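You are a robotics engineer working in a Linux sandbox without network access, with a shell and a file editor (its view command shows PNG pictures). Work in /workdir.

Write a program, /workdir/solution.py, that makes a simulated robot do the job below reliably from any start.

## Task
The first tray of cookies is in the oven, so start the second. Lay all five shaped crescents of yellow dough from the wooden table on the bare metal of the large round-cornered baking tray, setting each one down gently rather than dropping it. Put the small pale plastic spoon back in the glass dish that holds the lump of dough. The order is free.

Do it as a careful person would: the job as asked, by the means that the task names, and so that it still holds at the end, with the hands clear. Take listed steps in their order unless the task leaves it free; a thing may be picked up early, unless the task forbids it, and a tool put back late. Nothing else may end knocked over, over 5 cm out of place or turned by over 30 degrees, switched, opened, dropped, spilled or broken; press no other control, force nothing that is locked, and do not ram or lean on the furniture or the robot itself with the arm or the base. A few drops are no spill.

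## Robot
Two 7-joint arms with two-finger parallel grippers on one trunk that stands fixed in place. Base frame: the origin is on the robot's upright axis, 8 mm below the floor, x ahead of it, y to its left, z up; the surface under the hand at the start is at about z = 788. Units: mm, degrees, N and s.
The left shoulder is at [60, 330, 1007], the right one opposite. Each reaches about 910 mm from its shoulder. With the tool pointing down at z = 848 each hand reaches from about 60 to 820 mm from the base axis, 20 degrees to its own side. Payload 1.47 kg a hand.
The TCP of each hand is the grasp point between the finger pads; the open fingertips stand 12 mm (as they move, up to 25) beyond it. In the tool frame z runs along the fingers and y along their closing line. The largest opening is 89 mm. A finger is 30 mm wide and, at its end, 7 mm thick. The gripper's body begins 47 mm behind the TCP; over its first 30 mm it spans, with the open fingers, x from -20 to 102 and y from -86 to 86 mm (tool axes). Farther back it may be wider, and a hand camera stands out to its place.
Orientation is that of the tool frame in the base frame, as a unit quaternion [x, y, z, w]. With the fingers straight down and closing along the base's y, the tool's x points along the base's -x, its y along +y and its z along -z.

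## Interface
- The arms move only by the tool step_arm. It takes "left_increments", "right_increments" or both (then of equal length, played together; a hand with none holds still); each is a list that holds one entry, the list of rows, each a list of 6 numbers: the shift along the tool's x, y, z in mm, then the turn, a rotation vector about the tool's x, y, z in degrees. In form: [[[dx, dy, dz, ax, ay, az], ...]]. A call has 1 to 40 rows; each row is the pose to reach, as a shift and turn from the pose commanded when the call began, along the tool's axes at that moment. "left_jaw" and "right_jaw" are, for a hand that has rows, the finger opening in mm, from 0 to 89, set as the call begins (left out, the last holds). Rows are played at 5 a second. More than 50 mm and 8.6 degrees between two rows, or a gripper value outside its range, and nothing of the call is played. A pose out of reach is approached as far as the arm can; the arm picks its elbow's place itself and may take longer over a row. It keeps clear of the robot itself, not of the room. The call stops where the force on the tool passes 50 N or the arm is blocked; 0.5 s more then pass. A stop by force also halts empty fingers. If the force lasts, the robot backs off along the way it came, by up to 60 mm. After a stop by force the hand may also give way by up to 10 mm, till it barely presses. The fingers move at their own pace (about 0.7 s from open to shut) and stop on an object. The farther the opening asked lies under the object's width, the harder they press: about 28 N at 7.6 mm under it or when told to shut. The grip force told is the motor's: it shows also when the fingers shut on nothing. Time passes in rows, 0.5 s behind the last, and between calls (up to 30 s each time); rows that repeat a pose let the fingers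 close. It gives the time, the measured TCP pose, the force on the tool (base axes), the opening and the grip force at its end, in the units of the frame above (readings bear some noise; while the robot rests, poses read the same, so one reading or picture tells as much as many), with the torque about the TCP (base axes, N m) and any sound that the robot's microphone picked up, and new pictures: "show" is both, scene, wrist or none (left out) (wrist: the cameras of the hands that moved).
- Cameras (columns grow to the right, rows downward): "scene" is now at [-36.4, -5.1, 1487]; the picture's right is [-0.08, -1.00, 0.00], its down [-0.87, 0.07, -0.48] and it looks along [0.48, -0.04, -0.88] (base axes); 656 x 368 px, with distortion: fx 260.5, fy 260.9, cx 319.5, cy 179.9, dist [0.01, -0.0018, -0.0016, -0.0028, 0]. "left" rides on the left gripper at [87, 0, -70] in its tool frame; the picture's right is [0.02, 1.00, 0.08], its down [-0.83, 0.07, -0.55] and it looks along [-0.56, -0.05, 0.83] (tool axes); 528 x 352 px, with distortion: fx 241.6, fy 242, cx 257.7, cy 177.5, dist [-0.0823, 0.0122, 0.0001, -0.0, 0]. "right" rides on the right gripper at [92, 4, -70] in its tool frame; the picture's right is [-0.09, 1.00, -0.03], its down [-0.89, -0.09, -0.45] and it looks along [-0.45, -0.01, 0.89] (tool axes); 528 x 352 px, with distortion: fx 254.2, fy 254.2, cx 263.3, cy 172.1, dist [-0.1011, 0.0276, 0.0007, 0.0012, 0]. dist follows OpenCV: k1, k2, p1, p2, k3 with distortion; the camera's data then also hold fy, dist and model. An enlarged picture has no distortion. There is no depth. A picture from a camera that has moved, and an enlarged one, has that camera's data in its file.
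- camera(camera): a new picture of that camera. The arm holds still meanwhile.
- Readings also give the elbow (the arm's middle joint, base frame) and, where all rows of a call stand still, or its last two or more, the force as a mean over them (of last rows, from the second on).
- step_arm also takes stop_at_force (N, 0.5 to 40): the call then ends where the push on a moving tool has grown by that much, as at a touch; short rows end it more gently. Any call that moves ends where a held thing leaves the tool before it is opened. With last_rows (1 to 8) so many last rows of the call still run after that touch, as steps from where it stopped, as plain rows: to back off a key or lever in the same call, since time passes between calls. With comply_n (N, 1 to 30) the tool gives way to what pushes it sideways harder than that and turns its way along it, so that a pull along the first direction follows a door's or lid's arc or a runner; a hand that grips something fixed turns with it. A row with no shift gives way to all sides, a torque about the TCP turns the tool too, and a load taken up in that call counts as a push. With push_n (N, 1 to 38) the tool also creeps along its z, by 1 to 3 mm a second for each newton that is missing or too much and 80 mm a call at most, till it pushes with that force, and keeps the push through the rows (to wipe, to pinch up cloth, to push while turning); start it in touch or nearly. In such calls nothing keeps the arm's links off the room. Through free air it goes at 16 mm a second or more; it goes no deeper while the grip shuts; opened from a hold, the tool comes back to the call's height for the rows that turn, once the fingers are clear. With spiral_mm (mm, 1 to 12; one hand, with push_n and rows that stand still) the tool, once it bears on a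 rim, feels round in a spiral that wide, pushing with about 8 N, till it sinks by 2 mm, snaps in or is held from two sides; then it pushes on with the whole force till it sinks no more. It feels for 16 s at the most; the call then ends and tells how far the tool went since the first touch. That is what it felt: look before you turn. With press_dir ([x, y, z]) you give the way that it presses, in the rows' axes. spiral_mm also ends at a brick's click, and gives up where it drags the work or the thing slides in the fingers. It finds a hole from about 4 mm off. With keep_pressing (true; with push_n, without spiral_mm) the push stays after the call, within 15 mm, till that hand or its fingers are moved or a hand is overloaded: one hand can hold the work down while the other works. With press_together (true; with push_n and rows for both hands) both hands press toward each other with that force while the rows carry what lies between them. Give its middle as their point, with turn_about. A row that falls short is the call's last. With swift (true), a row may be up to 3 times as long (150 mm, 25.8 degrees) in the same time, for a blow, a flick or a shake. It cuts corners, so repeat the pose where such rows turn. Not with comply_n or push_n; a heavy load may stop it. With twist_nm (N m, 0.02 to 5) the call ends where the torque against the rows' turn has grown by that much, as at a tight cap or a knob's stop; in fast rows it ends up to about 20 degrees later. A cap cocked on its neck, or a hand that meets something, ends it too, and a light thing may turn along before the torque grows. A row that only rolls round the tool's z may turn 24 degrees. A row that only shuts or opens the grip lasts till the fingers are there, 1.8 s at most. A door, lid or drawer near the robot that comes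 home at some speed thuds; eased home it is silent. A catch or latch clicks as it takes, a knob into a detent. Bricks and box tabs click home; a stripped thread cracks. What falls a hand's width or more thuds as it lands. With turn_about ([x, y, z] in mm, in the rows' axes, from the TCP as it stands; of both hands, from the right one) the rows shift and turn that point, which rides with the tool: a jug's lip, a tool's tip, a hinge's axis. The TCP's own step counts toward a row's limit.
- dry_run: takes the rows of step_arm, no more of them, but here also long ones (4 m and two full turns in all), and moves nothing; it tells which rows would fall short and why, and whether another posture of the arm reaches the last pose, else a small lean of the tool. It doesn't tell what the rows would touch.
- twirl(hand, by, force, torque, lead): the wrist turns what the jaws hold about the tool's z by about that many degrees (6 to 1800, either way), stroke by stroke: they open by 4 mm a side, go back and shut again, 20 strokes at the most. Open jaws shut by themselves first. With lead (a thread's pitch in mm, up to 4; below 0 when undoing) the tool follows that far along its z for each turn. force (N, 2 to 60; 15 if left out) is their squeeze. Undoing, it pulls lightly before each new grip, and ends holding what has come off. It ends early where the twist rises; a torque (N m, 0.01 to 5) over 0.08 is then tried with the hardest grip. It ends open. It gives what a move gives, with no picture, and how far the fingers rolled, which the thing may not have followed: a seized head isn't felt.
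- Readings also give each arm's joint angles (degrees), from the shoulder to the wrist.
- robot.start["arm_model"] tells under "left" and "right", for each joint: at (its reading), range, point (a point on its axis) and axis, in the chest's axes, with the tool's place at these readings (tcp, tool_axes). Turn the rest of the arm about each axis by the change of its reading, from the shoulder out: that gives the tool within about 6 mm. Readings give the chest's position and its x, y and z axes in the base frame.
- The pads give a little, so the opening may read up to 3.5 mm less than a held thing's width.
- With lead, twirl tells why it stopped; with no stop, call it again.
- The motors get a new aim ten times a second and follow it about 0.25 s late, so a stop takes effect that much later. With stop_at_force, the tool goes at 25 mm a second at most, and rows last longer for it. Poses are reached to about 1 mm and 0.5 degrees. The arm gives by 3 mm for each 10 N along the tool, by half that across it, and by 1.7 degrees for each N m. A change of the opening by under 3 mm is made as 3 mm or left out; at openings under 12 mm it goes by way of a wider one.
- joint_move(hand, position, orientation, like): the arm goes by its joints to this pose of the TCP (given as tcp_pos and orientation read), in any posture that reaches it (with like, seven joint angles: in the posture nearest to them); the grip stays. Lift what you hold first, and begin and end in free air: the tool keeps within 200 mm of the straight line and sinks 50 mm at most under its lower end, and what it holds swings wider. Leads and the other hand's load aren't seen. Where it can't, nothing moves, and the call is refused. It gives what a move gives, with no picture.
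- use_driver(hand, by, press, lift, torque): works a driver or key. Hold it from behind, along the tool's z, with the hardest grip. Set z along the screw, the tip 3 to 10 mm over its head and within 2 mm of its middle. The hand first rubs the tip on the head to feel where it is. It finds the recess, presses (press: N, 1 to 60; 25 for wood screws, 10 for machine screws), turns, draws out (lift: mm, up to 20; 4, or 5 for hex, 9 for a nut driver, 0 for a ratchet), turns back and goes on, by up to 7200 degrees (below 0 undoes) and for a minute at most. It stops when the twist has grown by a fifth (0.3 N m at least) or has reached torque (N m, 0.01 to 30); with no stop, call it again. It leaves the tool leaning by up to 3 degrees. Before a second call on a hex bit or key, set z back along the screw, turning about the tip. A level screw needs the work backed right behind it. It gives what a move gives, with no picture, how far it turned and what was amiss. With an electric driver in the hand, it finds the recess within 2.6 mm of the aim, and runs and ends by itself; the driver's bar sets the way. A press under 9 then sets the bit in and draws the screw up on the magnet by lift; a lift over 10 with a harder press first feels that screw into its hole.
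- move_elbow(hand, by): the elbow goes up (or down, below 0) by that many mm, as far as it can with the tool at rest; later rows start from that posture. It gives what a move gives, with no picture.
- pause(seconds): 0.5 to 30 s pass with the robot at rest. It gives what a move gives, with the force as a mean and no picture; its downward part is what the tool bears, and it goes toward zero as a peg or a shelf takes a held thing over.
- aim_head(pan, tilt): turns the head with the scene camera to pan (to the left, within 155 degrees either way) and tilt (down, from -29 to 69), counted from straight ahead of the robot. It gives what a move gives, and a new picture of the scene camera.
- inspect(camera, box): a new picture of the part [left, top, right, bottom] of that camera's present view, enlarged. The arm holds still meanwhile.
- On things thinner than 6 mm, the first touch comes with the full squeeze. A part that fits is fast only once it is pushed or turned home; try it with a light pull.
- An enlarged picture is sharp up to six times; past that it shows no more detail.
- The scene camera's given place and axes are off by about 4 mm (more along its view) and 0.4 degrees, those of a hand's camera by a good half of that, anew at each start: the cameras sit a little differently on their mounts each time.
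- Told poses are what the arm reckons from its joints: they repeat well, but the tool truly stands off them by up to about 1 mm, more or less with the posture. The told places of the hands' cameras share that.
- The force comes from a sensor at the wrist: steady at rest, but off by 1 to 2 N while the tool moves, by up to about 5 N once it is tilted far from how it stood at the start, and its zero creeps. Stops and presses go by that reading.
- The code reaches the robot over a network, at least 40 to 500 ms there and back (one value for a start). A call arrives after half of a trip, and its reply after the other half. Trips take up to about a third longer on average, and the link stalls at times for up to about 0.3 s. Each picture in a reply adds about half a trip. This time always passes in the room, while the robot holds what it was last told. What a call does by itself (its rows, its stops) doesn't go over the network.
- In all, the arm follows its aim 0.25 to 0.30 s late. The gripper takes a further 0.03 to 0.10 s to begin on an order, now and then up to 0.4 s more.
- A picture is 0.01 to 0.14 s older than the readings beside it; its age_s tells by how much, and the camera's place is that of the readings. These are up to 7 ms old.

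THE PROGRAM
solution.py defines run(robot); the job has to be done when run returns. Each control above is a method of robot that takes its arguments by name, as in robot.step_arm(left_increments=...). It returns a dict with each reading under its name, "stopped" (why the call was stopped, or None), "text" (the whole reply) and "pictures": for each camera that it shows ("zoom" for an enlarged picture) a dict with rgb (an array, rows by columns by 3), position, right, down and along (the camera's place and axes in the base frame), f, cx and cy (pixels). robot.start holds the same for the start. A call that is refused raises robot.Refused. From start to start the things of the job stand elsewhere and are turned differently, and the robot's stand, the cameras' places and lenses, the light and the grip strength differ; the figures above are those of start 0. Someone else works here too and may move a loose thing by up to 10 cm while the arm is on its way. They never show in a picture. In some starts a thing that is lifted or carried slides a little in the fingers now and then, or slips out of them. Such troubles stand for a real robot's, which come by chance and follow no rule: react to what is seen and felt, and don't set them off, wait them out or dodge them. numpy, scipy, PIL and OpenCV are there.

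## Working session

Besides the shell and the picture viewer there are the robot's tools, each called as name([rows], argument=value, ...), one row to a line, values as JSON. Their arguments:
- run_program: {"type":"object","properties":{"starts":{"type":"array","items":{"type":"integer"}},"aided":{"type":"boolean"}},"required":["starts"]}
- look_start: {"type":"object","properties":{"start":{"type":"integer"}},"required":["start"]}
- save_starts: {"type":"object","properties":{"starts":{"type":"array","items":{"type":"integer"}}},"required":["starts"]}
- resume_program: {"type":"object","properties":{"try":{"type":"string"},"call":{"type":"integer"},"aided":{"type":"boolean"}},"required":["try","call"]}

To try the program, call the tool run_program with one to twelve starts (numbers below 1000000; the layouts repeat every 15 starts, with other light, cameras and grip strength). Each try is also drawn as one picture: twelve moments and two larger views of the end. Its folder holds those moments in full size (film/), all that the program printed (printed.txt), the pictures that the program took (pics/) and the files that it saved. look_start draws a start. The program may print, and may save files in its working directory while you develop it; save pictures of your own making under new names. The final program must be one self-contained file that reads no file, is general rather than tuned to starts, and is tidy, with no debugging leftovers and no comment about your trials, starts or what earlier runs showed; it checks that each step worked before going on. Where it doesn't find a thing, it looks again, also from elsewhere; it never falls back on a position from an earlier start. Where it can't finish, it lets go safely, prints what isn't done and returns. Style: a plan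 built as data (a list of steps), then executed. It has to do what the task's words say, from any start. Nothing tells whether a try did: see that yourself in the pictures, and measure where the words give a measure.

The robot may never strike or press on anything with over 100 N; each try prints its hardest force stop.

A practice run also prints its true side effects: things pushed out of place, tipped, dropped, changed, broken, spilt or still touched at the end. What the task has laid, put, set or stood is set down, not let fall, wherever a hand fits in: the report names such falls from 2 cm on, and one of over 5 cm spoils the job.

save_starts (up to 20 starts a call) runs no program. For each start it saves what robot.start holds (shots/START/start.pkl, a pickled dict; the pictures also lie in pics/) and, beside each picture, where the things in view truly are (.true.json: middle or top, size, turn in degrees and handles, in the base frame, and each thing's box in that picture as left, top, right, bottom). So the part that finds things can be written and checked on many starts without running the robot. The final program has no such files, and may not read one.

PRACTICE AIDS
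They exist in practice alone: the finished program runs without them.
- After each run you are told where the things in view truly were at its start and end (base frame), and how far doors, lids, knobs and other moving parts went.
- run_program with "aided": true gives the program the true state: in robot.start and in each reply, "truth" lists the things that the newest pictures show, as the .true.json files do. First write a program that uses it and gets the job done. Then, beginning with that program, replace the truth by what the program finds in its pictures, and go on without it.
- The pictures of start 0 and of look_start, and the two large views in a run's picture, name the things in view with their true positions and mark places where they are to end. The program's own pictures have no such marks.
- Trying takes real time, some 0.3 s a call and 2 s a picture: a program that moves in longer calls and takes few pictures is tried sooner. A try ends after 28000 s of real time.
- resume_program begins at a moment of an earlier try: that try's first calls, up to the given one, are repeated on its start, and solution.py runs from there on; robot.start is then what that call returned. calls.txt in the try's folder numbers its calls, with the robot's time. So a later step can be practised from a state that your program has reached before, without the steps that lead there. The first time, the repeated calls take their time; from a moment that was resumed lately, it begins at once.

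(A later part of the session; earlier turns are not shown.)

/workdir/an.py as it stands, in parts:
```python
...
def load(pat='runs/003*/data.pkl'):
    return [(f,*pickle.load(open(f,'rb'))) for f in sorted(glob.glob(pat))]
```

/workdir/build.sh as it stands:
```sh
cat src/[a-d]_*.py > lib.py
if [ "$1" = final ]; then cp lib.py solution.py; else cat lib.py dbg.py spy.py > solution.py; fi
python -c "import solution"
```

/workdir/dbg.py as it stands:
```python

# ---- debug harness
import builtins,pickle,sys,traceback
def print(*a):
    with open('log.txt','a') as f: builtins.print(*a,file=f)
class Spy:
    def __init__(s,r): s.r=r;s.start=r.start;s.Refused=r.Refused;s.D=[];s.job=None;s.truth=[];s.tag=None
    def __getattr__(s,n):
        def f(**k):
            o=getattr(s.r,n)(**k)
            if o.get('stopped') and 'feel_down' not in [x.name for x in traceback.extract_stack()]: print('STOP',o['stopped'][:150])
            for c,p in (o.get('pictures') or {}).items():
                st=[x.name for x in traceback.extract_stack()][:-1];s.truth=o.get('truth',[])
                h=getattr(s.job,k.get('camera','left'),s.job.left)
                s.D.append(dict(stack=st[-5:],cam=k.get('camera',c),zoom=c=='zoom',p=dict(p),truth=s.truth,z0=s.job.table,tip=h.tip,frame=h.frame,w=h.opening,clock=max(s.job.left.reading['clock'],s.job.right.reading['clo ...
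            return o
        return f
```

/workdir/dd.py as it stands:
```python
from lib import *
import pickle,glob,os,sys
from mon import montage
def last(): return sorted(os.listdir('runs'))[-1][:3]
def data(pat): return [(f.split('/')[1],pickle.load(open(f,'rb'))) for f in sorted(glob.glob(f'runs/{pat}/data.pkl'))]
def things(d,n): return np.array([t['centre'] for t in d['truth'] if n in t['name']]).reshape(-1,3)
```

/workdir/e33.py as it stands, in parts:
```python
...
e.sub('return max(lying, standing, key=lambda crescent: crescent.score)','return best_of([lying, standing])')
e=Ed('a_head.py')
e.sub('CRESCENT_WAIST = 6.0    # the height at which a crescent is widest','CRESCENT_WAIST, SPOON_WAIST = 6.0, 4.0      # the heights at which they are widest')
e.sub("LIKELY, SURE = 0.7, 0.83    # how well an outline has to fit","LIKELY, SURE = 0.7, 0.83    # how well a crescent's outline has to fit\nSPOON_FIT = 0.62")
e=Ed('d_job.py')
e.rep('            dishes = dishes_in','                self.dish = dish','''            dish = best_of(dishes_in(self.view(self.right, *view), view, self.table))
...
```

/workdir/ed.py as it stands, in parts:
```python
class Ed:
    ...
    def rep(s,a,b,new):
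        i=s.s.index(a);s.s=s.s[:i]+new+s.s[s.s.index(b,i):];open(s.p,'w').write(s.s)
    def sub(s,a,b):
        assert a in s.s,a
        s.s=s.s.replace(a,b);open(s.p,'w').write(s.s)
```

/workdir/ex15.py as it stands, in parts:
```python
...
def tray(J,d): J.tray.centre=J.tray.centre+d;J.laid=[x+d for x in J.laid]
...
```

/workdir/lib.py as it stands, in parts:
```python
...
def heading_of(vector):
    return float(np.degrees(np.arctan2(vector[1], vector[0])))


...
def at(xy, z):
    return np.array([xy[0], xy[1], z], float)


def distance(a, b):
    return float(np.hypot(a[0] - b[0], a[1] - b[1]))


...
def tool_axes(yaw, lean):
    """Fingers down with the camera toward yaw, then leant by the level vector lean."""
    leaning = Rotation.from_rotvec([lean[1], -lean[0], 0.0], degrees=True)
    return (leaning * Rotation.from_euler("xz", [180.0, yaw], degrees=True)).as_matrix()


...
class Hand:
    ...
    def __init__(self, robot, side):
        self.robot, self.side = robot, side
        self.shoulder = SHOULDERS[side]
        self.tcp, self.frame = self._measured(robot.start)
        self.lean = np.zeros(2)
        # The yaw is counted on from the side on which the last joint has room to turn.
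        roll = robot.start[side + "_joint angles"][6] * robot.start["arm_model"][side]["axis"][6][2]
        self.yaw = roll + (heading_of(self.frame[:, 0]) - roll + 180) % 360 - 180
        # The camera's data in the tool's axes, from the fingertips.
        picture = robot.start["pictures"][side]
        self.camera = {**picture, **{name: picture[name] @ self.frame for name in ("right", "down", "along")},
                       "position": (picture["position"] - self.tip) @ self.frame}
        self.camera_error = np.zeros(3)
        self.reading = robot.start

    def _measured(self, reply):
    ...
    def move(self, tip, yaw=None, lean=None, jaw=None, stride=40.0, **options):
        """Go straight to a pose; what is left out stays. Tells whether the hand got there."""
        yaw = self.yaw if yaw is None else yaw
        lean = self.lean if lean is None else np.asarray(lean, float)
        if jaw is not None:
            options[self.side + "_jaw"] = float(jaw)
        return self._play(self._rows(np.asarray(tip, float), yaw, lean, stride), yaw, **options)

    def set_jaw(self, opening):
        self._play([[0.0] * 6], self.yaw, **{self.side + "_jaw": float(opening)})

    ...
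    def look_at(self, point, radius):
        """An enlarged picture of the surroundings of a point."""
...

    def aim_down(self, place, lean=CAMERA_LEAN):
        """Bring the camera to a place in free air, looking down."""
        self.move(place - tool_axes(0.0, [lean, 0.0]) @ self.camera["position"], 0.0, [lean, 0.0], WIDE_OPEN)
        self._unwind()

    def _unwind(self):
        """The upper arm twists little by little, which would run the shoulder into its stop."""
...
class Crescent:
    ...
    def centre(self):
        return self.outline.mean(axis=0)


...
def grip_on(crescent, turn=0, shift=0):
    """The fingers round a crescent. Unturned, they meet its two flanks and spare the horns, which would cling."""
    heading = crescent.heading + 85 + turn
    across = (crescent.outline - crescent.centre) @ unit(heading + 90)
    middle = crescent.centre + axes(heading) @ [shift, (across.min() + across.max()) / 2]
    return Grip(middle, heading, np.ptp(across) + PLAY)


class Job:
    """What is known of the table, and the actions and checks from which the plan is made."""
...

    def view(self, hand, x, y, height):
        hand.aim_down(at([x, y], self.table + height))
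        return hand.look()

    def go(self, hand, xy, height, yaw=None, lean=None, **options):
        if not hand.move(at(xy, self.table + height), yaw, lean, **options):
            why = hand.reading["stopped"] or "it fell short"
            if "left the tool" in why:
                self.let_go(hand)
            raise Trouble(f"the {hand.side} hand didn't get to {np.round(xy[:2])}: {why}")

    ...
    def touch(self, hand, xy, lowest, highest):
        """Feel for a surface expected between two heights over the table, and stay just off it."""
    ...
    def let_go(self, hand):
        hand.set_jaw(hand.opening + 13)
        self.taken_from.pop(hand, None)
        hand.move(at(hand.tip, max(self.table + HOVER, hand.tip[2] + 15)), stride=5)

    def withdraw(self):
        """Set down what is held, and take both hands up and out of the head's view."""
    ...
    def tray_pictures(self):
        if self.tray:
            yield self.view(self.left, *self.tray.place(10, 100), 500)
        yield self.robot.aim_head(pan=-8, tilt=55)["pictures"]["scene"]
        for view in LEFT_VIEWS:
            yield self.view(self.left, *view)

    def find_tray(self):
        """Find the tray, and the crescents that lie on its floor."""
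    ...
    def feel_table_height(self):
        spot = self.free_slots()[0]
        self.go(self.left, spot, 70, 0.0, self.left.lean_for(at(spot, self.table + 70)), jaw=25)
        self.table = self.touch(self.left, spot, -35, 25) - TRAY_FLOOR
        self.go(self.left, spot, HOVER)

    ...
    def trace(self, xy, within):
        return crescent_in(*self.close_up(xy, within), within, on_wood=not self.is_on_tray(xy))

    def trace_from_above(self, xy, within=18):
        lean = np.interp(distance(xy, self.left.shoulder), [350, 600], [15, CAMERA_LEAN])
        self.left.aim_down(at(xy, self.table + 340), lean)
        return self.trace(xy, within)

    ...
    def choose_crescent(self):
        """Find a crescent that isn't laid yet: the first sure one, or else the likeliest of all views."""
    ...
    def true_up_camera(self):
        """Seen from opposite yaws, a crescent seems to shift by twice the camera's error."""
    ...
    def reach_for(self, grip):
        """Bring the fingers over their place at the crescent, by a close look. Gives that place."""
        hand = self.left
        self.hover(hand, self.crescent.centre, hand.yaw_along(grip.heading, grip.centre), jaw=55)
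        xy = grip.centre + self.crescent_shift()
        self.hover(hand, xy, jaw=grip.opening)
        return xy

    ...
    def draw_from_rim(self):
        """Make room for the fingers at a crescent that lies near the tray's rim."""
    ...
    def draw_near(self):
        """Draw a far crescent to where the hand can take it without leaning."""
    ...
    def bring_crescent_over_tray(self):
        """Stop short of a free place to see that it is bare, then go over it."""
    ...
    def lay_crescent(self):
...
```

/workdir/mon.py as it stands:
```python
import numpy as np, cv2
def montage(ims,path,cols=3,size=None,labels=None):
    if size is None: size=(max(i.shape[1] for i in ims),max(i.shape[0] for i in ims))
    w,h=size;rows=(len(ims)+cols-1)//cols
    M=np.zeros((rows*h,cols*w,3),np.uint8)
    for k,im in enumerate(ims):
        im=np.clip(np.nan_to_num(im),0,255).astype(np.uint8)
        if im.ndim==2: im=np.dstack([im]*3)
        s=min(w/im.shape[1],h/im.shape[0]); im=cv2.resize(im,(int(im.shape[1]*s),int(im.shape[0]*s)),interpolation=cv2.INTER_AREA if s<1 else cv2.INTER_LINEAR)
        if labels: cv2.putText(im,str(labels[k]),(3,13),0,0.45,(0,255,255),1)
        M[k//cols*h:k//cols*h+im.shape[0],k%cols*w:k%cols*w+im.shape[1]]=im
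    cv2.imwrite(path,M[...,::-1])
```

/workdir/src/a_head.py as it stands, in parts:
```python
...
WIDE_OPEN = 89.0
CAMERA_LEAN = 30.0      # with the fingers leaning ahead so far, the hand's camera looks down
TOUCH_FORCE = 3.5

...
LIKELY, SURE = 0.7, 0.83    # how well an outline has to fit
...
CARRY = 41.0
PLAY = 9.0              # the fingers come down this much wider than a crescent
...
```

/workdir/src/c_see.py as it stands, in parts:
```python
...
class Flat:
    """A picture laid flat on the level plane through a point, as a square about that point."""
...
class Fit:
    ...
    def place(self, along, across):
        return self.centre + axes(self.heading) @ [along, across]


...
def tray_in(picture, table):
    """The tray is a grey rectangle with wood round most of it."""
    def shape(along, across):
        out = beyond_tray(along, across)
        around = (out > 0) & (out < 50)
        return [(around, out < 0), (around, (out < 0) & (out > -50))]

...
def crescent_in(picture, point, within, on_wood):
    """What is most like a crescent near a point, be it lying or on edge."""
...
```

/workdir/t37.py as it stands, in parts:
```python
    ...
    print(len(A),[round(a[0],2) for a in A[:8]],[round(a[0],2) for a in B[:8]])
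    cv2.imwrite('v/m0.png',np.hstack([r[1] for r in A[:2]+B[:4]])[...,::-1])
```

View /workdir/runs/030_start304/film.png

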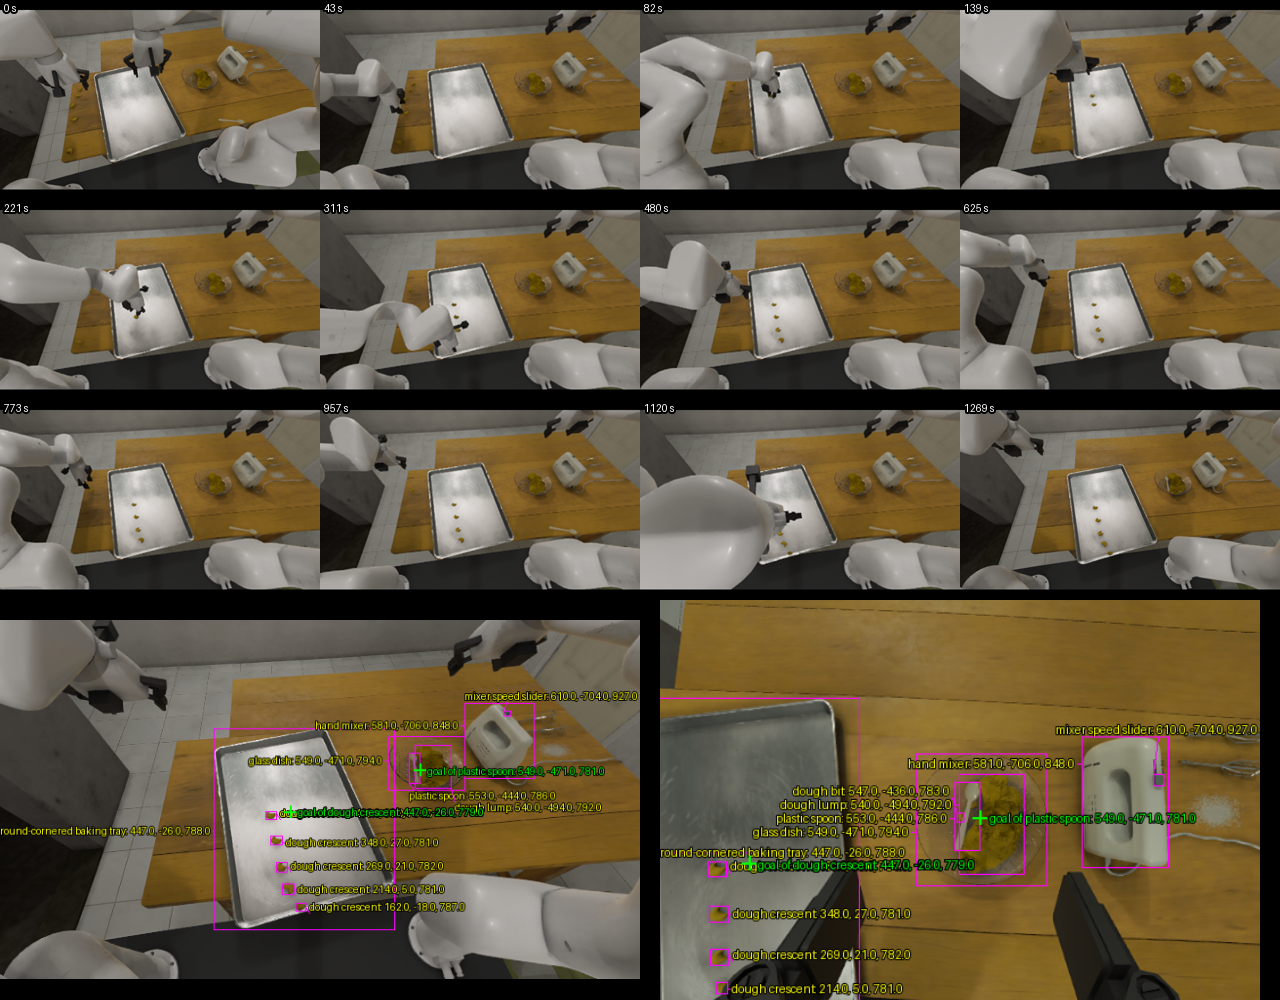

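```bash
cd /workdir && cat > pp.py <<'E'
from dd import *
import json
def pics(run):
    o=[]
    for f in sorted(glob.glob(f'runs/{run}/pics/*.png')):
        p={k:(np.array(v) if isinstance(v,list) else v) for k,v in json.load(open(f[:-4]+'.json')).items()}
        p['rgb']=cv2.imread(f)[...,::-1].copy();b=os.path.basename(f)[:-4].split('_');o.append((int(b[0]),b[1],p))
    return o
def grid_of(ims,n):
    ims=list(ims)
    while len(ims)%n: ims.append(ims[0]*0)
    cv2.imwrite('v/m0.png',np.vstack([np.hstack(ims[i:i+n]) for i in range(0,len(ims),n)])[...,::-1])
def tile(im,txt,w=250,h=190):
    s=min(w/im.shape[1],h/im.shape[0]);im=cv2.resize(im,None,fx=s,fy=s,interpolation=cv2.INTER_AREA)[:h,:w]
    c=np.zeros((h,w,3),np.uint8);c[:im.shape[0],:im.shape[1]]=im;cv2.putText(c,txt,(2,12),0,.42,(0,255,255),1);return c
E
cat > t38.py <<'E'
from pp import *
z=772;ims=[];ys=[]
for i,c,p in pics('030_start304'):
    if i and (c=='scene' or (c=='left' and p['position'][2]>z+480)) and len(ims)<4:
        t=tray_in(p,z);print(i,c,p['position'],t)
        F=Flat(p,at([470,-20],z+30),500,3.0);im=np.ascontiguousarray(np.uint8(F.rgb))
        q=np.array([t.place(a,b) for a,b in((300,200),(-300,200),(-300,-200),(300,-200))])
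        cv2.polylines(im,[np.int32((q-F.xy[0,0])/3)],True,(255,0,0),1);ims.append(im)
        ys.append(cv2.applyColorMap(np.uint8(np.clip(F.yellow,0,1)*255),cv2.COLORMAP_VIRIDIS)[...,::-1].copy())
grid_of(ims+ys,4)
E
python t38.py
```

```text
5 scene [ -29.9  -10.3 1494.6] Fit(centre=array([480., -25.]), heading=5.5, score=0.3056994378566742)
25 left [ 467.4   74.8 1273. ] Fit(centre=array([425., -23.]), heading=6.0, score=0.21115267276763916)
57 left [ 436.2   79.8 1273.1] Fit(centre=array([401., -25.]), heading=6.0, score=0.20065023005008698)
59 left [ 406.5   76.9 1272.4] Fit(centre=array([373., -28.]), heading=6.0, score=0.1891808807849884)
```

View /workdir/v/m0.png

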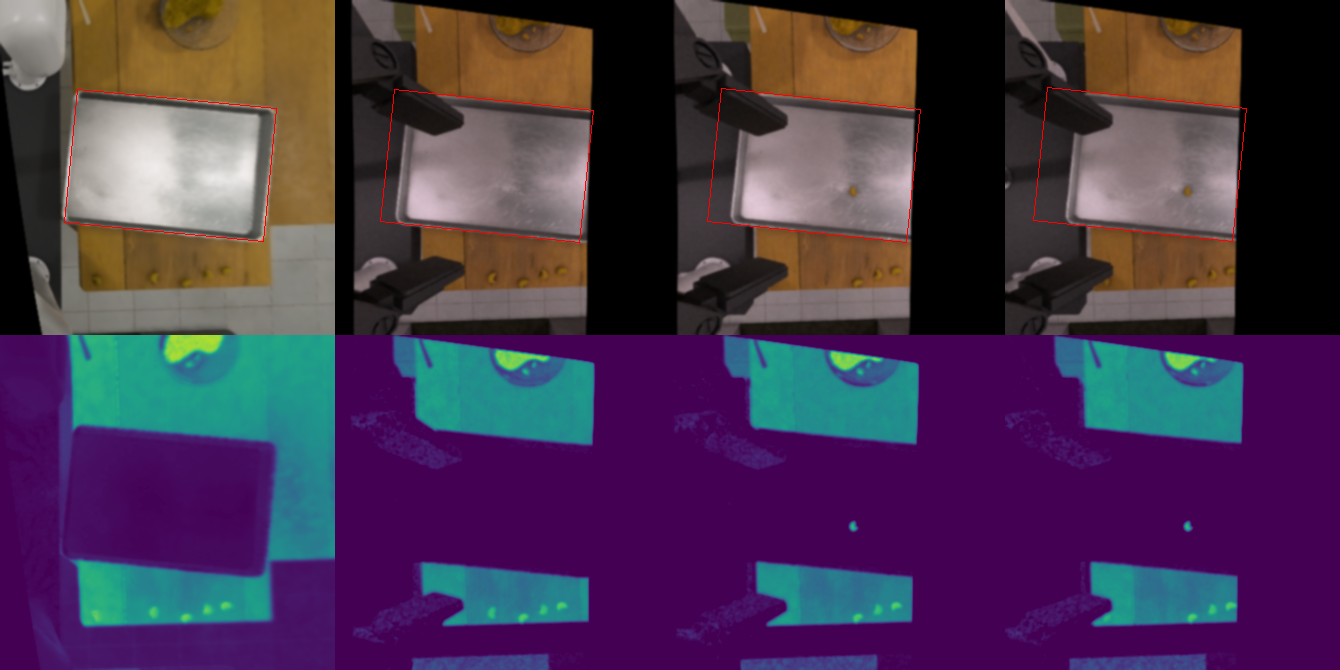

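```bash
cd /workdir && cat > t39.py <<'E'
from pp import *
A=[]
for f in glob.glob('shots/*/start.pkl'):
    s=pickle.load(open(f,'rb'));r=[]
    for side in('left','right'):
        p=s['pictures'][side];a=p['along']@Rotation.from_quat(s[side+'_orientation']).as_matrix()
        r+=[np.degrees(np.arctan2(-a[0],a[2])),np.degrees(np.arctan(p['cy']/p['f']))]
    A.append(r)
print(np.percentile(A,[0,10,50,90,100],axis=0).round(1))
ims=[]
for st,z in ((301,779),(307,784),(309,782),(310,788),(304,772)):
    P=pics(f'030_start{st}');Z=[(i,p) for i,c,p in P if c=='zoom'];nxt={P[k][0]:P[k+1] for k in range(len(P)-1)}
    for k,(i,p) in enumerate(Z):
        if k>1 and 6<=i-Z[k-1][0]<=9 and p['position'][2]<z+145 and nxt[i][2]['position'][2]>z+200:
            top=Z[k-2][1];after=[q for j,q in Z[k+1:] if q['position'][2]>z+200][0]
            c=crescent_in(top,at(top['position'],z+6),18,True)
            F=Flat(top,at(c.centre,z+6),38,0.4);im=np.ascontiguousarray(np.uint8(F.rgb));cv2.polylines(im,[np.int32((c.outline-F.xy[0,0])/.4)],True,(255,0,0),1)
            ims+=[tile(im,f'{st} {i} {c.score:.2f} w{grip_on(c).opening-9:.1f}',190),tile(Z[k-1][1]['rgb'],'hover',190),tile(p['rgb'],'lifted',190),tile(np.uint8(Flat(after,at(after['position'],z+6),38,.4).rgb),'next',190)]
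grid_of(ims,8)
E
python t39.py
```

```text
[[26.5 31.4 26.2 30.4]
 [27.5 33.9 27.1 33.1]
 [31.2 35.9 31.  36.7]
 [35.  39.2 34.9 39.7]
 [35.9 40.4 35.9 41.3]]
```

View /workdir/v/m0.png

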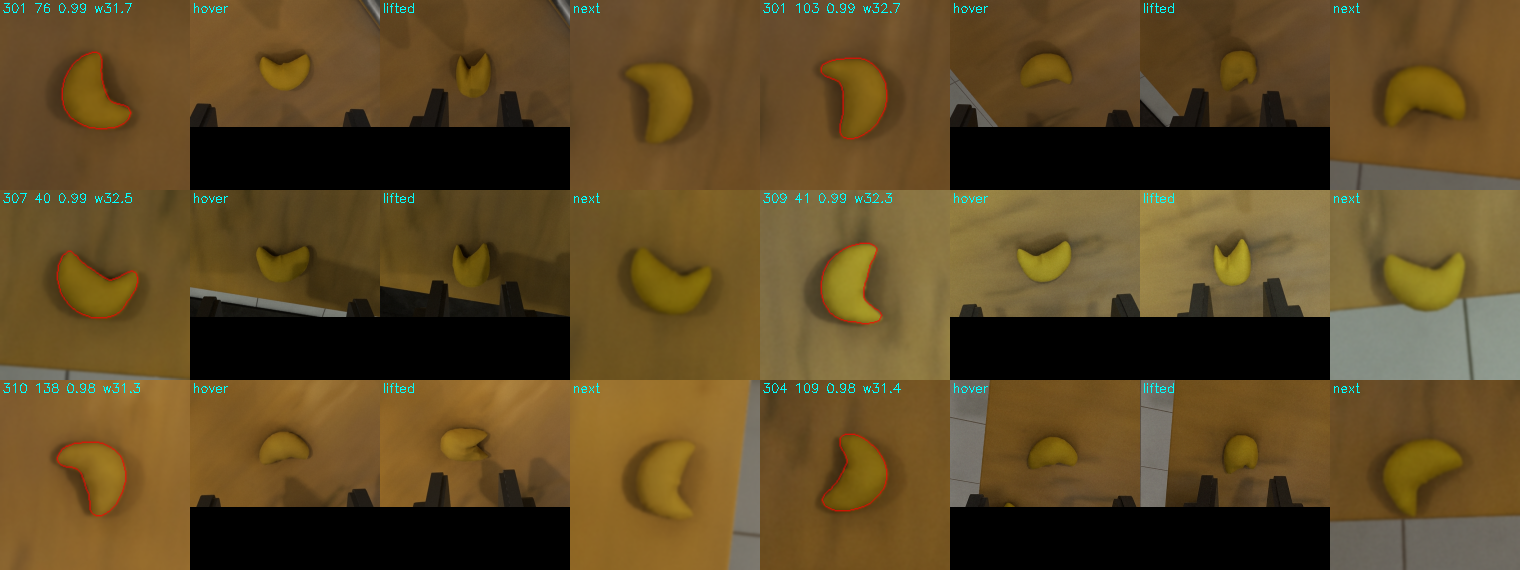

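```bash
cd /workdir && cat > t40.py <<'E'
from pp import *
ims=[]
for st,z,calls in ((301,779,(76,103)),(307,784,(40,)),(309,782,(41,)),(310,788,(138,)),(304,772,(109,))):
    L=open(f'runs/030_start{st}/calls.txt').read().split('\n');T={int(l.split()[0]):float(l.split()[1]) for l in L if l[:1].isdigit()}
    P=pics(f'030_start{st}');Z=[(i,p) for i,c,p in P if c=='zoom']
    takes=[i for k,(i,p) in enumerate(Z) if k>1 and 6<=i-Z[k-1][0]<=9 and p['position'][2]<z+145 and i<330]
    print(st,[(('X' if i in calls else '')+f"{T[i-2]-T[i-3]:.1f}") for i in takes])
    for i,p in Z:
        if i>calls[0] and i<300 and p['position'][2]>z+200 and p['position'][1]>130:
            c=crescent_in(p,at(p['position'],z+6),18,True)
            if c.score>.72 and grip_on(c).opening-9<29:
                F=Flat(p,at(c.centre,z+6),30,0.4);im=np.ascontiguousarray(np.uint8(F.rgb));cv2.polylines(im,[np.int32((c.outline-F.xy[0,0])/.4)],True,(255,0,0),1)
                ims+=[tile(im,f'{st} {i} {c.score:.2f} w{grip_on(c).opening-9:.1f}',150,150)]
grid_of(ims,10)
E
python t40.py
```

```text
301 ['2.9', 'X0.2', 'X2.0', '3.9', '2.9', '0.4', '1.8']
307 ['X1.8', '0.3', '3.5', '5.8', '0.2', '0.3']
309 ['X2.4', '0.1', '0.1', '3.6', '1.0', '0.1']
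310 ['1.2', '2.1', '0.2', 'X0.2', '1.5', '4.6']
304 ['3.0', '2.6', 'X4.5', '1.0', '1.5', '1.7', '3.7']
```

View /workdir/v/m0.png

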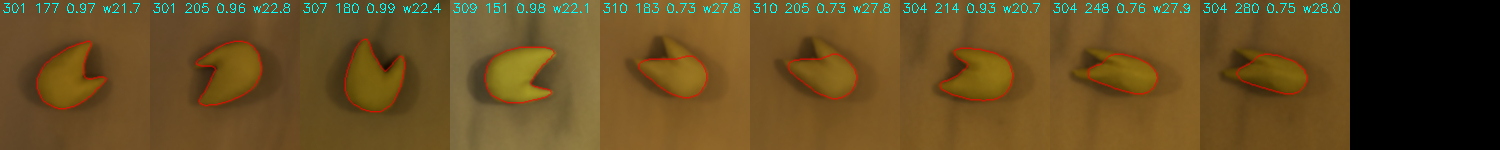

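```bash
cd /workdir && python - <<'E'
from ed import Ed
e=Ed('a_head.py')
e.sub("CAMERA_LEAN = 30.0      # with the fingers leaning ahead so far, the hand's camera looks down\n","")
e=Ed('b_hand.py')
e.sub('''        self.camera_error = np.zeros(3)
''','''        self.camera_error = np.zeros(3)
        self.camera_lean = -heading_of(self.camera["along"][[2, 0]])    # so leant, it looks straight down
''')
e.rep('    def aim_down','        self._unwind()','''    def aim_down(self, place, tilt=0.0):
        """Bring the camera to a place in free air, looking down or, by tilt, a little ahead."""
        lean = [self.camera_lean + tilt, 0.0]
        self.move(place - tool_axes(0.0, lean) @ self.camera["position"], 0.0, lean, WIDE_OPEN)
''')
e=Ed('d_job.py')
e.sub('''    def view(self, hand, x, y, height):
        hand.aim_down(at([x, y], self.table + height))''','''    def view(self, hand, x, y, height, tilt=0.0):
        hand.aim_down(at([x, y], self.table + height), tilt)''')
e.sub('''        if self.tray:
            yield self.view(self.left, *self.tray.place(10, 100), 500)''','''        if self.tray:   # the far end has to be in view: it is the one with wood beyond it
            yield self.view(self.left, *self.tray.place(10, 100), 500, tilt=6)''')
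e.sub('''        lean = np.interp(distance(xy, self.left.shoulder), [350, 600], [15, CAMERA_LEAN])
        self.left.aim_down(at(xy, self.table + 340), lean)''','''        tilt = np.interp(distance(xy, self.left.shoulder), [350, 600], [-16, 0])
        self.left.aim_down(at(xy, self.table + 340), tilt)''')
E
sh build.sh
cat > ex16.py <<'E'

def run(robot):
    robot=Spy(robot);J=robot.job=Job(robot);L=J.left
    def close(w):
        t=robot.pause(seconds=0.5)['clock'];L.set_jaw(w);return L.opening-w,L.reading['clock']-t
    s=lambda r:f"{r[0]:+.1f}/{r[1]:.1f}"
    def summary(R):
        R=np.array(R);m=np.median(R,axis=0)
        return 'med'+s(m)+' '+' '.join(s(r) for r in R if abs(r[0]-m[0])>.9 or abs(r[1]-m[1])>.25)
    try:
        J.withdraw();R=[]
        for k in range(25): w=23+k*.08;L.set_jaw(w+17);R.append(close(w))
        print('air',summary(R))
        J.find_tray();J.feel_table_height();J.choose_crescent();J.true_up_camera()
        for k in range(5):
          try:
            J.find_tray();J.choose_crescent();J.draw_near();J.draw_from_rim()
            grip=grip_on(J.crescent);xy=J.reach_for(grip);J.touch(L,xy,-5,18);W=grip.opening-PLAY;w=W-np.interp(W,[24,30],[4,8])
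            o=[f'{J.tray.centre[0]:.0f} W{W:.0f}',s(close(w))]
            robot.tag='shut';L.look_at(L.tip+[0,0,6],30);robot.tag=None
            J.go(L,xy,CARRY,stride=8);o.append(f'{L.opening-w:+.1f}')
            if J.trace(J.crescent.centre, within=10).score > SURE: print(*o,'STAYED');J.let_go(L);continue
            J.bring_crescent_over_tray();J.lay_crescent();print(*o)
          except Trouble as t: print(str(t)[:90])
    except Exception: print(traceback.format_exc()[-300:])
    pickle.dump([d for d in robot.D if d['tag']],open('data.pkl','wb'))
    robot.aim_head(pan=120,tilt=-20)
    for h in (L,J.right): h.move(h.shoulder+[500,0,250],0,[30,0]);h.move(h.shoulder+[650,0,450],0,[110,0])
E
cat lib.py dbg.py ex16.py > solution.py
```

```text
(no output)
```

run_program(starts=[301,304,307,309,310], aided=true)

```text
start 301: the program ran to its end; ended at 375 s after 223 calls; force stops 0; side effects: none; picture: runs/031_start301/film.png
truly, at the start (base frame, mm): dough crescent middle [576.0, 409.0, 785.0]; round-cornered baking tray middle [613.0, 21.0, 794.0], turned 98.0 degrees; dough crescent middle [528.0, 388.0, 785.0]; dough crescent middle [455.0, 261.0, 785.0]; dough crescent middle [710.0, 428.0, 785.0]; dough crescent middle [472.0, 375.0, 785.0]; plastic spoon middle [416.0, -414.0, 781.0], turned -32.0 degrees; glass dish middle [748.0, -378.0, 801.0], turned 77.0 degrees
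truly, at the end (base frame, mm): dough crescent middle [571.0, 79.0, 788.0]; round-cornered baking tray middle [613.0, 21.0, 794.0], turned 98.0 degrees; dough crescent middle [634.0, 88.0, 788.0]; dough crescent middle [508.0, 74.0, 788.0]; dough crescent middle [473.0, 372.0, 785.0]

start 304: the program ran to its end; ended at 374 s after 221 calls; force stops 0; side effects: none; picture: runs/031_start304/film.png
truly, at the start (base frame, mm): dough crescent middle [536.0, 338.0, 778.0]; round-cornered baking tray middle [467.0, -20.0, 788.0], turned -84.0 degrees; dough crescent middle [659.0, 301.0, 778.0]; dough crescent middle [602.0, 314.0, 778.0]; dough crescent middle [437.0, 321.0, 778.0]; dough crescent middle [264.0, 331.0, 778.0]; plastic spoon middle [221.0, -521.0, 775.0], turned 69.0 degrees; glass dish middle [549.0, -471.0, 794.0], turned -124.0 degrees
truly, at the end (base frame, mm): round-cornered baking tray middle [467.0, -20.0, 788.0], turned -84.0 degrees; dough crescent middle [487.0, 48.0, 781.0]; dough crescent middle [428.0, 37.0, 781.0]; dough crescent middle [364.0, 31.0, 781.0]
truly, parts that move: mixer speed slider slides from 0 (shut) to 24 (open) mm: 0 at the start, 0 to 0 on the way, 0 at the end

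start 307: the program ran to its end; ended at 398 s after 228 calls; force stops 0; side effects: none; picture: runs/031_start307/film.png
truly, at the start (base frame, mm): dough crescent middle [680.0, 340.0, 790.0]; round-cornered baking tray middle [606.0, -12.0, 799.0], turned 97.0 degrees; dough crescent middle [749.0, 313.0, 790.0]; dough crescent middle [423.0, 295.0, 789.0]; dough crescent middle [578.0, 393.0, 790.0]; dough crescent middle [312.0, 332.0, 790.0]; plastic spoon middle [331.0, -486.0, 786.0], turned -85.0 degrees; glass dish middle [575.0, -383.0, 806.0], turned -87.0 degrees
truly, at the end (base frame, mm): round-cornered baking tray middle [606.0, -12.0, 799.0], turned 97.0 degrees; dough crescent middle [433.0, 29.0, 793.0]; dough crescent middle [563.0, 44.0, 792.0]; dough crescent middle [498.0, 23.0, 793.0]
truly, parts that move: mixer speed slider slides from 0 (shut) to 24 (open) mm: 0 at the start, 0 to 0 on the way, 0 at the end

start 309: the program ran to its end; ended at 362 s after 227 calls; force stops 0; side effects: none; picture: runs/031_start309/film.png
truly, at the start (base frame, mm): dough crescent middle [525.0, 248.0, 788.0]; round-cornered baking tray middle [596.0, -155.0, 797.0], turned -92.0 degrees; dough crescent middle [626.0, 170.0, 788.0]; dough crescent middle [812.0, 116.0, 788.0]; dough crescent middle [666.0, 84.0, 788.0]; dough crescent middle [354.0, 193.0, 788.0]; plastic spoon middle [335.0, -653.0, 784.0], turned 92.0 degrees; glass dish middle [560.0, -520.0, 804.0], turned -101.0 degrees; dough bit middle [545.0, -488.0, 792.0]; dough bit middle [577.0, -499.0, 791.0]; dough lump middle [561.0, -545.0, 802.0]
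truly, at the end (base frame, mm): dough crescent middle [558.0, -90.0, 791.0]; round-cornered baking tray middle [596.0, -155.0, 797.0], turned -92.0 degrees; dough crescent middle [430.0, -85.0, 791.0]; dough crescent middle [494.0, -87.0, 791.0]

start 310: the program ran to its end; ended at 383 s after 229 calls; force stops 0; side effects: none; picture: runs/031_start310/film.png
truly, at the start (base frame, mm): dough crescent middle [360.0, 337.0, 794.0]; round-cornered baking tray middle [567.0, 30.0, 803.0], turned 95.0 degrees; dough crescent middle [544.0, 288.0, 794.0]; dough crescent middle [592.0, 338.0, 793.0]; dough crescent middle [733.0, 360.0, 794.0]; dough crescent middle [483.0, 390.0, 794.0]; plastic spoon middle [328.0, -541.0, 790.0], turned -68.0 degrees; glass dish middle [567.0, -366.0, 810.0], turned -66.0 degrees; dough bit middle [536.0, -349.0, 798.0]; dough bit middle [568.0, -339.0, 797.0]
truly, at the end (base frame, mm): round-cornered baking tray middle [567.0, 30.0, 803.0], turned 95.0 degrees; dough crescent middle [463.0, 80.0, 796.0]; dough crescent middle [404.0, 96.0, 797.0]; dough crescent middle [528.0, 86.0, 797.0]
```

```bash
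cd /workdir && sh build.sh final; for d in runs/031_*; do echo "$d: $(cat $d/log.txt | tr '\n' '|')"; done
```

```text
runs/031_start301: air med-0.2/1.2 +0.0/1.6|618 W33 +0.3/5.9 +0.3|616 W32 +0.2/5.8 +0.2|616 W33 -0.3/1.9 -0.3 STAYED|616 W33 +0.2/5.8 +0.2|616 W33 -2.4/1.4 -2.4|
runs/031_start304: air med-0.0/1.2 -0.4/1.6|467 W33 -2.5/5.8 -2.5|467 W33 +0.0/1.9 +0.0 STAYED|467 W33 +0.1/1.2 +0.1|467 W31 -0.6/5.7 -0.6|467 W33 +0.2/5.7 +0.2|
runs/031_start307: air med-0.1/1.2 +0.1/1.7|608 W33 -2.5/1.4 -2.5|608 W32 -2.5/1.4 -2.5|608 W32 +0.1/5.8 +0.1|608 W32 -0.4/5.8 -0.4|608 W32 -0.5/6.6 -0.5|
runs/031_start309: air med-0.0/1.1 |595 W32 -0.1/1.8 +0.3 STAYED|595 W33 +0.1/5.6 +0.1|595 W33 -0.7/2.2 -0.7 STAYED|595 W33 +0.2/5.7 +0.2|595 W31 -2.4/1.4 -2.4|
runs/031_start310: air med-0.0/1.2 |565 W33 -2.5/5.7 -2.2|565 W33 -2.2/1.4 -2.2|565 W32 -0.8/1.4 -0.8|565 W31 -0.3/5.7 -0.3|565 W32 +0.2/6.5 +0.2|
```

```bash
cd /workdir && cat src/a_head.py src/b_hand.py
```

```text
"""Lay the five dough crescents on the baking tray and put the spoon back in the glass dish.

Things are found in pictures that are laid flat on the table's plane, by their outlines and by how
yellow they are: dough most, then wood, then glass over wood, and metal or plastic least. Heights are
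found by touch. The left hand moves the crescents and the right hand the spoon; each carries low and
opens only once it has touched down. Units are mm, degrees and N, in the base frame.
"""
from contextlib import suppress
from dataclasses import dataclass
from itertools import product
from typing import Callable, Optional

import cv2
import numpy as np
from scipy.ndimage import gaussian_filter1d, maximum_filter
from scipy.signal import resample
from scipy.spatial.transform import Rotation

# The robot.
SHOULDERS = {"left": np.array([60.0, 330.0, 1007.0]), "right": np.array([60.0, -330.0, 1007.0])}
STRETCH = 640.0         # shoulder to wrist, with the arm nearly straight
WRIST_ASIDE = 76.0      # the wrist's distance from the tool's axis
WRIST_BEHIND = 273.0    # the wrist's distance behind the fingertips
UPRIGHT_REACH = 712.0   # shoulder to fingertips on the table, level, with the fingers about upright
TIP = 25.5              # the nearly shut fingertips stand this far beyond the TCP
PAD_WIDTH = 30.0
FINGER = 10.0           # a finger's thickness a little above its tip
WIDE_OPEN = 89.0
TOUCH_FORCE = 3.5

# The things, roughly.
TABLE_MIDDLE = np.array([560.0, -100.0])
TABLE_HEIGHT = 785.0
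TRAY_LENGTH, TRAY_WIDTH, TRAY_HEIGHT, TRAY_FLOOR = 600.0, 400.0, 30.0, 3.0
DISH_RADIUS, DISH_HEIGHT, LUMP_HEIGHT = 114.0, 43.0, 28.0
CRESCENTS = 5
CRESCENT_WAIST, SPOON_WAIST = 6.0, 4.0      # the heights at which they are widest

# Outlines, anticlockwise: a crescent as shaped, one that a grip has bent, one on edge, and half a spoon.
CRESCENT = resample(np.array([
    (13.8, 11.6), (9.0, 9.7), (3.0, 7.2), (-4.0, 5.4), (-9.0, 8.2), (-13.5, 11.6), (-16.2, 7.0), (-15.0, 0.0),
    (-12.5, -6.3), (-7.0, -10.3), (0.0, -11.5), (7.0, -9.6), (12.5, -5.2), (15.5, 0.5), (16.3, 7.0)]), 60)
BENT = resample(np.array([
    (11.2, 11.5), (7.5, 9.0), (2.5, 6.0), (-3.0, 4.0), (-6.0, 7.0), (-8.4, 11.3), (-11.5, 6.5), (-13.3, 0.0),
    (-12.3, -6.5), (-7.5, -11.3), (-0.5, -12.8), (6.5, -10.8), (11.5, -5.5), (13.3, 0.5), (13.2, 6.5)]), 60)
OVAL = resample(np.array([(14.5, 0.0), (0.0, 7.0), (-14.5, 0.0), (0.0, -7.0)]), 60)
LYING = (0.93 * CRESCENT, CRESCENT, 1.07 * CRESCENT, CRESCENT * [1.1, 0.93],
         BENT * [1.1, 1], BENT, BENT * [0.87, 1.06], BENT[::-1] * [-1, 1])
ON_EDGE = (OVAL, OVAL * [1, 1.25])
SPOON_SIDE = np.array([(66, 2), (62, 7), (55, 11.5), (46, 13.5), (37, 11), (30, 6), (24, 3.7),
                       (0, 4.7), (-30, 6), (-64, 8), (-66, 5)])
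LIKELY, SURE = 0.7, 0.83    # how well an outline has to fit

# Where the hands' cameras look from, in turn: x, y and the height over the table.
LEFT_VIEWS = [(560, 270, 450), (400, 300, 340), (720, 260, 320), (450, 100, 400), (560, 430, 360)]
RIGHT_VIEWS = [(560, -450, 480), (370, -490, 430), (700, -450, 430), (400, -280, 450), (480, -680, 450)]

# The handling.
SLOTS = [(along, across) for across in (60, -10) for along in (95, 30, -35, -100, -165)]    # on the tray
HOVER = 55.0            # heights of the fingertips over the table
CARRY = 41.0
PLAY = 9.0              # the fingers come down this much wider than a crescent
SQUEEZE = 8.0           # the dough is soft: it gives this much before it is held
LEAST_OPENING = 12.5


class Trouble(Exception):
    """A step has not worked as it should."""


# ---------------------------------------------------------------- geometry

def unit(heading):
    return np.array([np.cos(np.radians(heading)), np.sin(np.radians(heading))])


def heading_of(vector):
    return float(np.degrees(np.arctan2(vector[1], vector[0])))


def axes(heading):
    """The columns are the directions along and across a heading."""
    return np.column_stack([unit(heading), unit(heading + 90)])


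def at(xy, z):
    return np.array([xy[0], xy[1], z], float)


def distance(a, b):
    return float(np.hypot(a[0] - b[0], a[1] - b[1]))


def is_near(xy, places, within):
    return any(distance(xy, place) < within for place in places)


def tool_axes(yaw, lean):
    """Fingers down with the camera toward yaw, then leant by the level vector lean."""
    leaning = Rotation.from_rotvec([lean[1], -lean[0], 0.0], degrees=True)
    return (leaning * Rotation.from_euler("xz", [180.0, yaw], degrees=True)).as_matrix()


def project(picture, points):
    """The pixels at which points of the base frame appear."""
    rays = np.asarray(points, float) - picture["position"]
    depth = np.maximum(rays @ picture["along"], 1.0)
    x = np.clip(rays @ picture["right"] / depth, -2.0, 2.0)
    y = np.clip(rays @ picture["down"] / depth, -1.5, 1.5)
    k1, k2, p1, p2, k3 = picture.get("dist", np.zeros(5))
    r2 = x * x + y * y
    gain = 1 + r2 * (k1 + r2 * (k2 + r2 * k3))
    u = x * gain + 2 * p1 * x * y + p2 * (r2 + 2 * x * x)
    v = y * gain + 2 * p2 * x * y + p1 * (r2 + 2 * y * y)
    return np.stack([picture["f"] * u + picture["cx"],
                     picture.get("fy", picture["f"]) * v + picture["cy"]], axis=-1)


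# ---------------------------------------------------------------- the hands

class Hand:
    """One arm with its camera. A pose is the fingertips' place, a yaw and a lean."""

    def __init__(self, robot, side):
        self.robot, self.side = robot, side
        self.shoulder = SHOULDERS[side]
        self.tcp, self.frame = self._measured(robot.start)
        self.lean = np.zeros(2)
        # The yaw is counted on from the side on which the last joint has room to turn.
        roll = robot.start[side + "_joint angles"][6] * robot.start["arm_model"][side]["axis"][6][2]
        self.yaw = roll + (heading_of(self.frame[:, 0]) - roll + 180) % 360 - 180
        # The camera's data in the tool's axes, from the fingertips.
        picture = robot.start["pictures"][side]
        self.camera = {**picture, **{name: picture[name] @ self.frame for name in ("right", "down", "along")},
                       "position": (picture["position"] - self.tip) @ self.frame}
        self.camera_error = np.zeros(3)
        self.camera_lean = -heading_of(self.camera["along"][[2, 0]])    # so leant, it looks straight down
        self.reading = robot.start

    def _measured(self, reply):
        return (np.array(reply[self.side + "_tcp_pos"], float),
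                Rotation.from_quat(reply[self.side + "_orientation"]).as_matrix())

    @property
    def tip(self):
        return self.tcp + TIP * self.frame[:, 2]

    @property
    def opening(self):
        return self.reading[self.side + "_width"]

    def lean_for(self, tip):
        """The least outward lean with which the fingertips reach a place."""
        out = np.asarray(tip) - self.shoulder
        for angle in np.arange(0.0, 30.0, 0.5):
            cos, sin = unit(angle)
            wrist = (np.hypot(out[0], out[1]) - WRIST_BEHIND * sin - WRIST_ASIDE * cos,
                     out[2] + WRIST_BEHIND * cos - WRIST_ASIDE * sin)
            if np.hypot(*wrist) <= STRETCH:
                break
        return angle * unit(heading_of(out))

    def yaw_along(self, heading, place):
        """The one of the two yaws along a line that has the camera away from the shoulder."""
        outward = heading_of(np.asarray(place)[:2] - self.shoulder[:2])
        return outward + (heading - outward + 90) % 180 - 90

    def _rows(self, tip, yaw, lean, stride):
        turn = np.hypot(yaw - self.yaw, np.linalg.norm(lean - self.lean))
        count = int(np.clip(np.ceil(max(np.linalg.norm(tip - self.tip) / stride, turn / 7.5)), 1, 40))
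        rows = []
        for part in np.arange(1, count + 1) / count:
            frame = tool_axes(self.yaw + part * (yaw - self.yaw), self.lean + part * (lean - self.lean))
            tcp = self.tip + part * (tip - self.tip) - TIP * frame[:, 2]
            turn = Rotation.from_matrix(self.frame.T @ frame).as_rotvec(degrees=True)
            rows.append([*(self.frame.T @ (tcp - self.tcp)).tolist(), *turn.tolist()])
        return rows

    def _play(self, rows, yaw, **options):
        """Play rows and keep track of the pose. Tells whether the last row was reached."""
        self.reading = self.robot.step_arm(**{self.side + "_increments": [rows]}, **options)
        aim = self.tcp + self.frame @ rows[-1][:3]
        aim_frame = self.frame @ Rotation.from_rotvec(rows[-1][3:], degrees=True).as_matrix()
        tcp, frame = self._measured(self.reading)
        twist = Rotation.from_matrix(frame @ aim_frame.T).as_rotvec(degrees=True)
        reached = not self.reading["stopped"] and np.linalg.norm(tcp - aim) < 5 and np.linalg.norm(twist) < 3
        # Readings scatter about the commanded pose, so they only nudge the reckoning.
        trust = 0.3 if reached else 1.0
        self.tcp = aim + trust * (tcp - aim)
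        self.frame = Rotation.from_rotvec(trust * twist, degrees=True).as_matrix() @ aim_frame
        fingers = self.frame[:, 2]
        self.lean = np.degrees(np.arccos(min(1.0, -fingers[2]))) * unit(heading_of(fingers))
        self.yaw = yaw - heading_of(tool_axes(yaw, self.lean).T @ self.frame[:, 0])
        return reached

    def move(self, tip, yaw=None, lean=None, jaw=None, stride=40.0, **options):
        """Go straight to a pose; what is left out stays. Tells whether the hand got there."""
        yaw = self.yaw if yaw is None else yaw
        lean = self.lean if lean is None else np.asarray(lean, float)
        if jaw is not None:
            options[self.side + "_jaw"] = float(jaw)
        return self._play(self._rows(np.asarray(tip, float), yaw, lean, stride), yaw, **options)

    def set_jaw(self, opening):
        self._play([[0.0] * 6], self.yaw, **{self.side + "_jaw": float(opening)})

    def feel_down(self, xy, lowest):
        """Sink slowly till something is touched. Gives the fingertips' height there, or None."""
        self.move(at(xy, lowest), stride=1.5, stop_at_force=TOUCH_FORCE)
        return self.tip[2] if self.reading["stopped"] else None

    def _corrected(self, picture):
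        return {**picture, "position": picture["position"] - self.frame @ self.camera_error}

    def look(self):
        """The picture from where the hand stands."""
        return self._corrected(self.robot.camera(camera=self.side)["pictures"][self.side])

    def look_at(self, point, radius):
        """An enlarged picture of the surroundings of a point."""
        size = np.array(self.camera["rgb"].shape[1::-1])
        ring = np.array([point + at(radius * unit(angle), 0) for angle in range(0, 360, 30)])
        pixels = project(self.camera, (ring - self.tip) @ self.frame)
        low = np.clip(pixels.min(axis=0), 0, size - 24)
        high = np.clip(pixels.max(axis=0), low + 24, size)
        reply = self.robot.inspect(camera=self.side, box=[int(v) for v in (*low, *high)])
        return self._corrected(reply["pictures"]["zoom"])

    def aim_down(self, place, tilt=0.0):
        """Bring the camera to a place in free air, looking down or, by tilt, a little ahead."""
        lean = [self.camera_lean + tilt, 0.0]
        self.move(place - tool_axes(0.0, lean) @ self.camera["position"], 0.0, lean, WIDE_OPEN)
        self._unwind()

    def _unwind(self):
        """The upper arm twists little by little, which would run the shoulder into its stop."""
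        joints = self.reading[self.side + "_joint angles"]
        if abs(joints[2]) > 35:
            with suppress(self.robot.Refused):
                self.reading = self.robot.joint_move(
                    hand=self.side, position=self.tcp.tolist(),
                    orientation=Rotation.from_matrix(self.frame).as_quat().tolist(),
                    like=[joints[0] + joints[2], joints[1], 0.0, joints[3], 0.0, *joints[5:]])
                self.tcp, self.frame = self._measured(self.reading)
```

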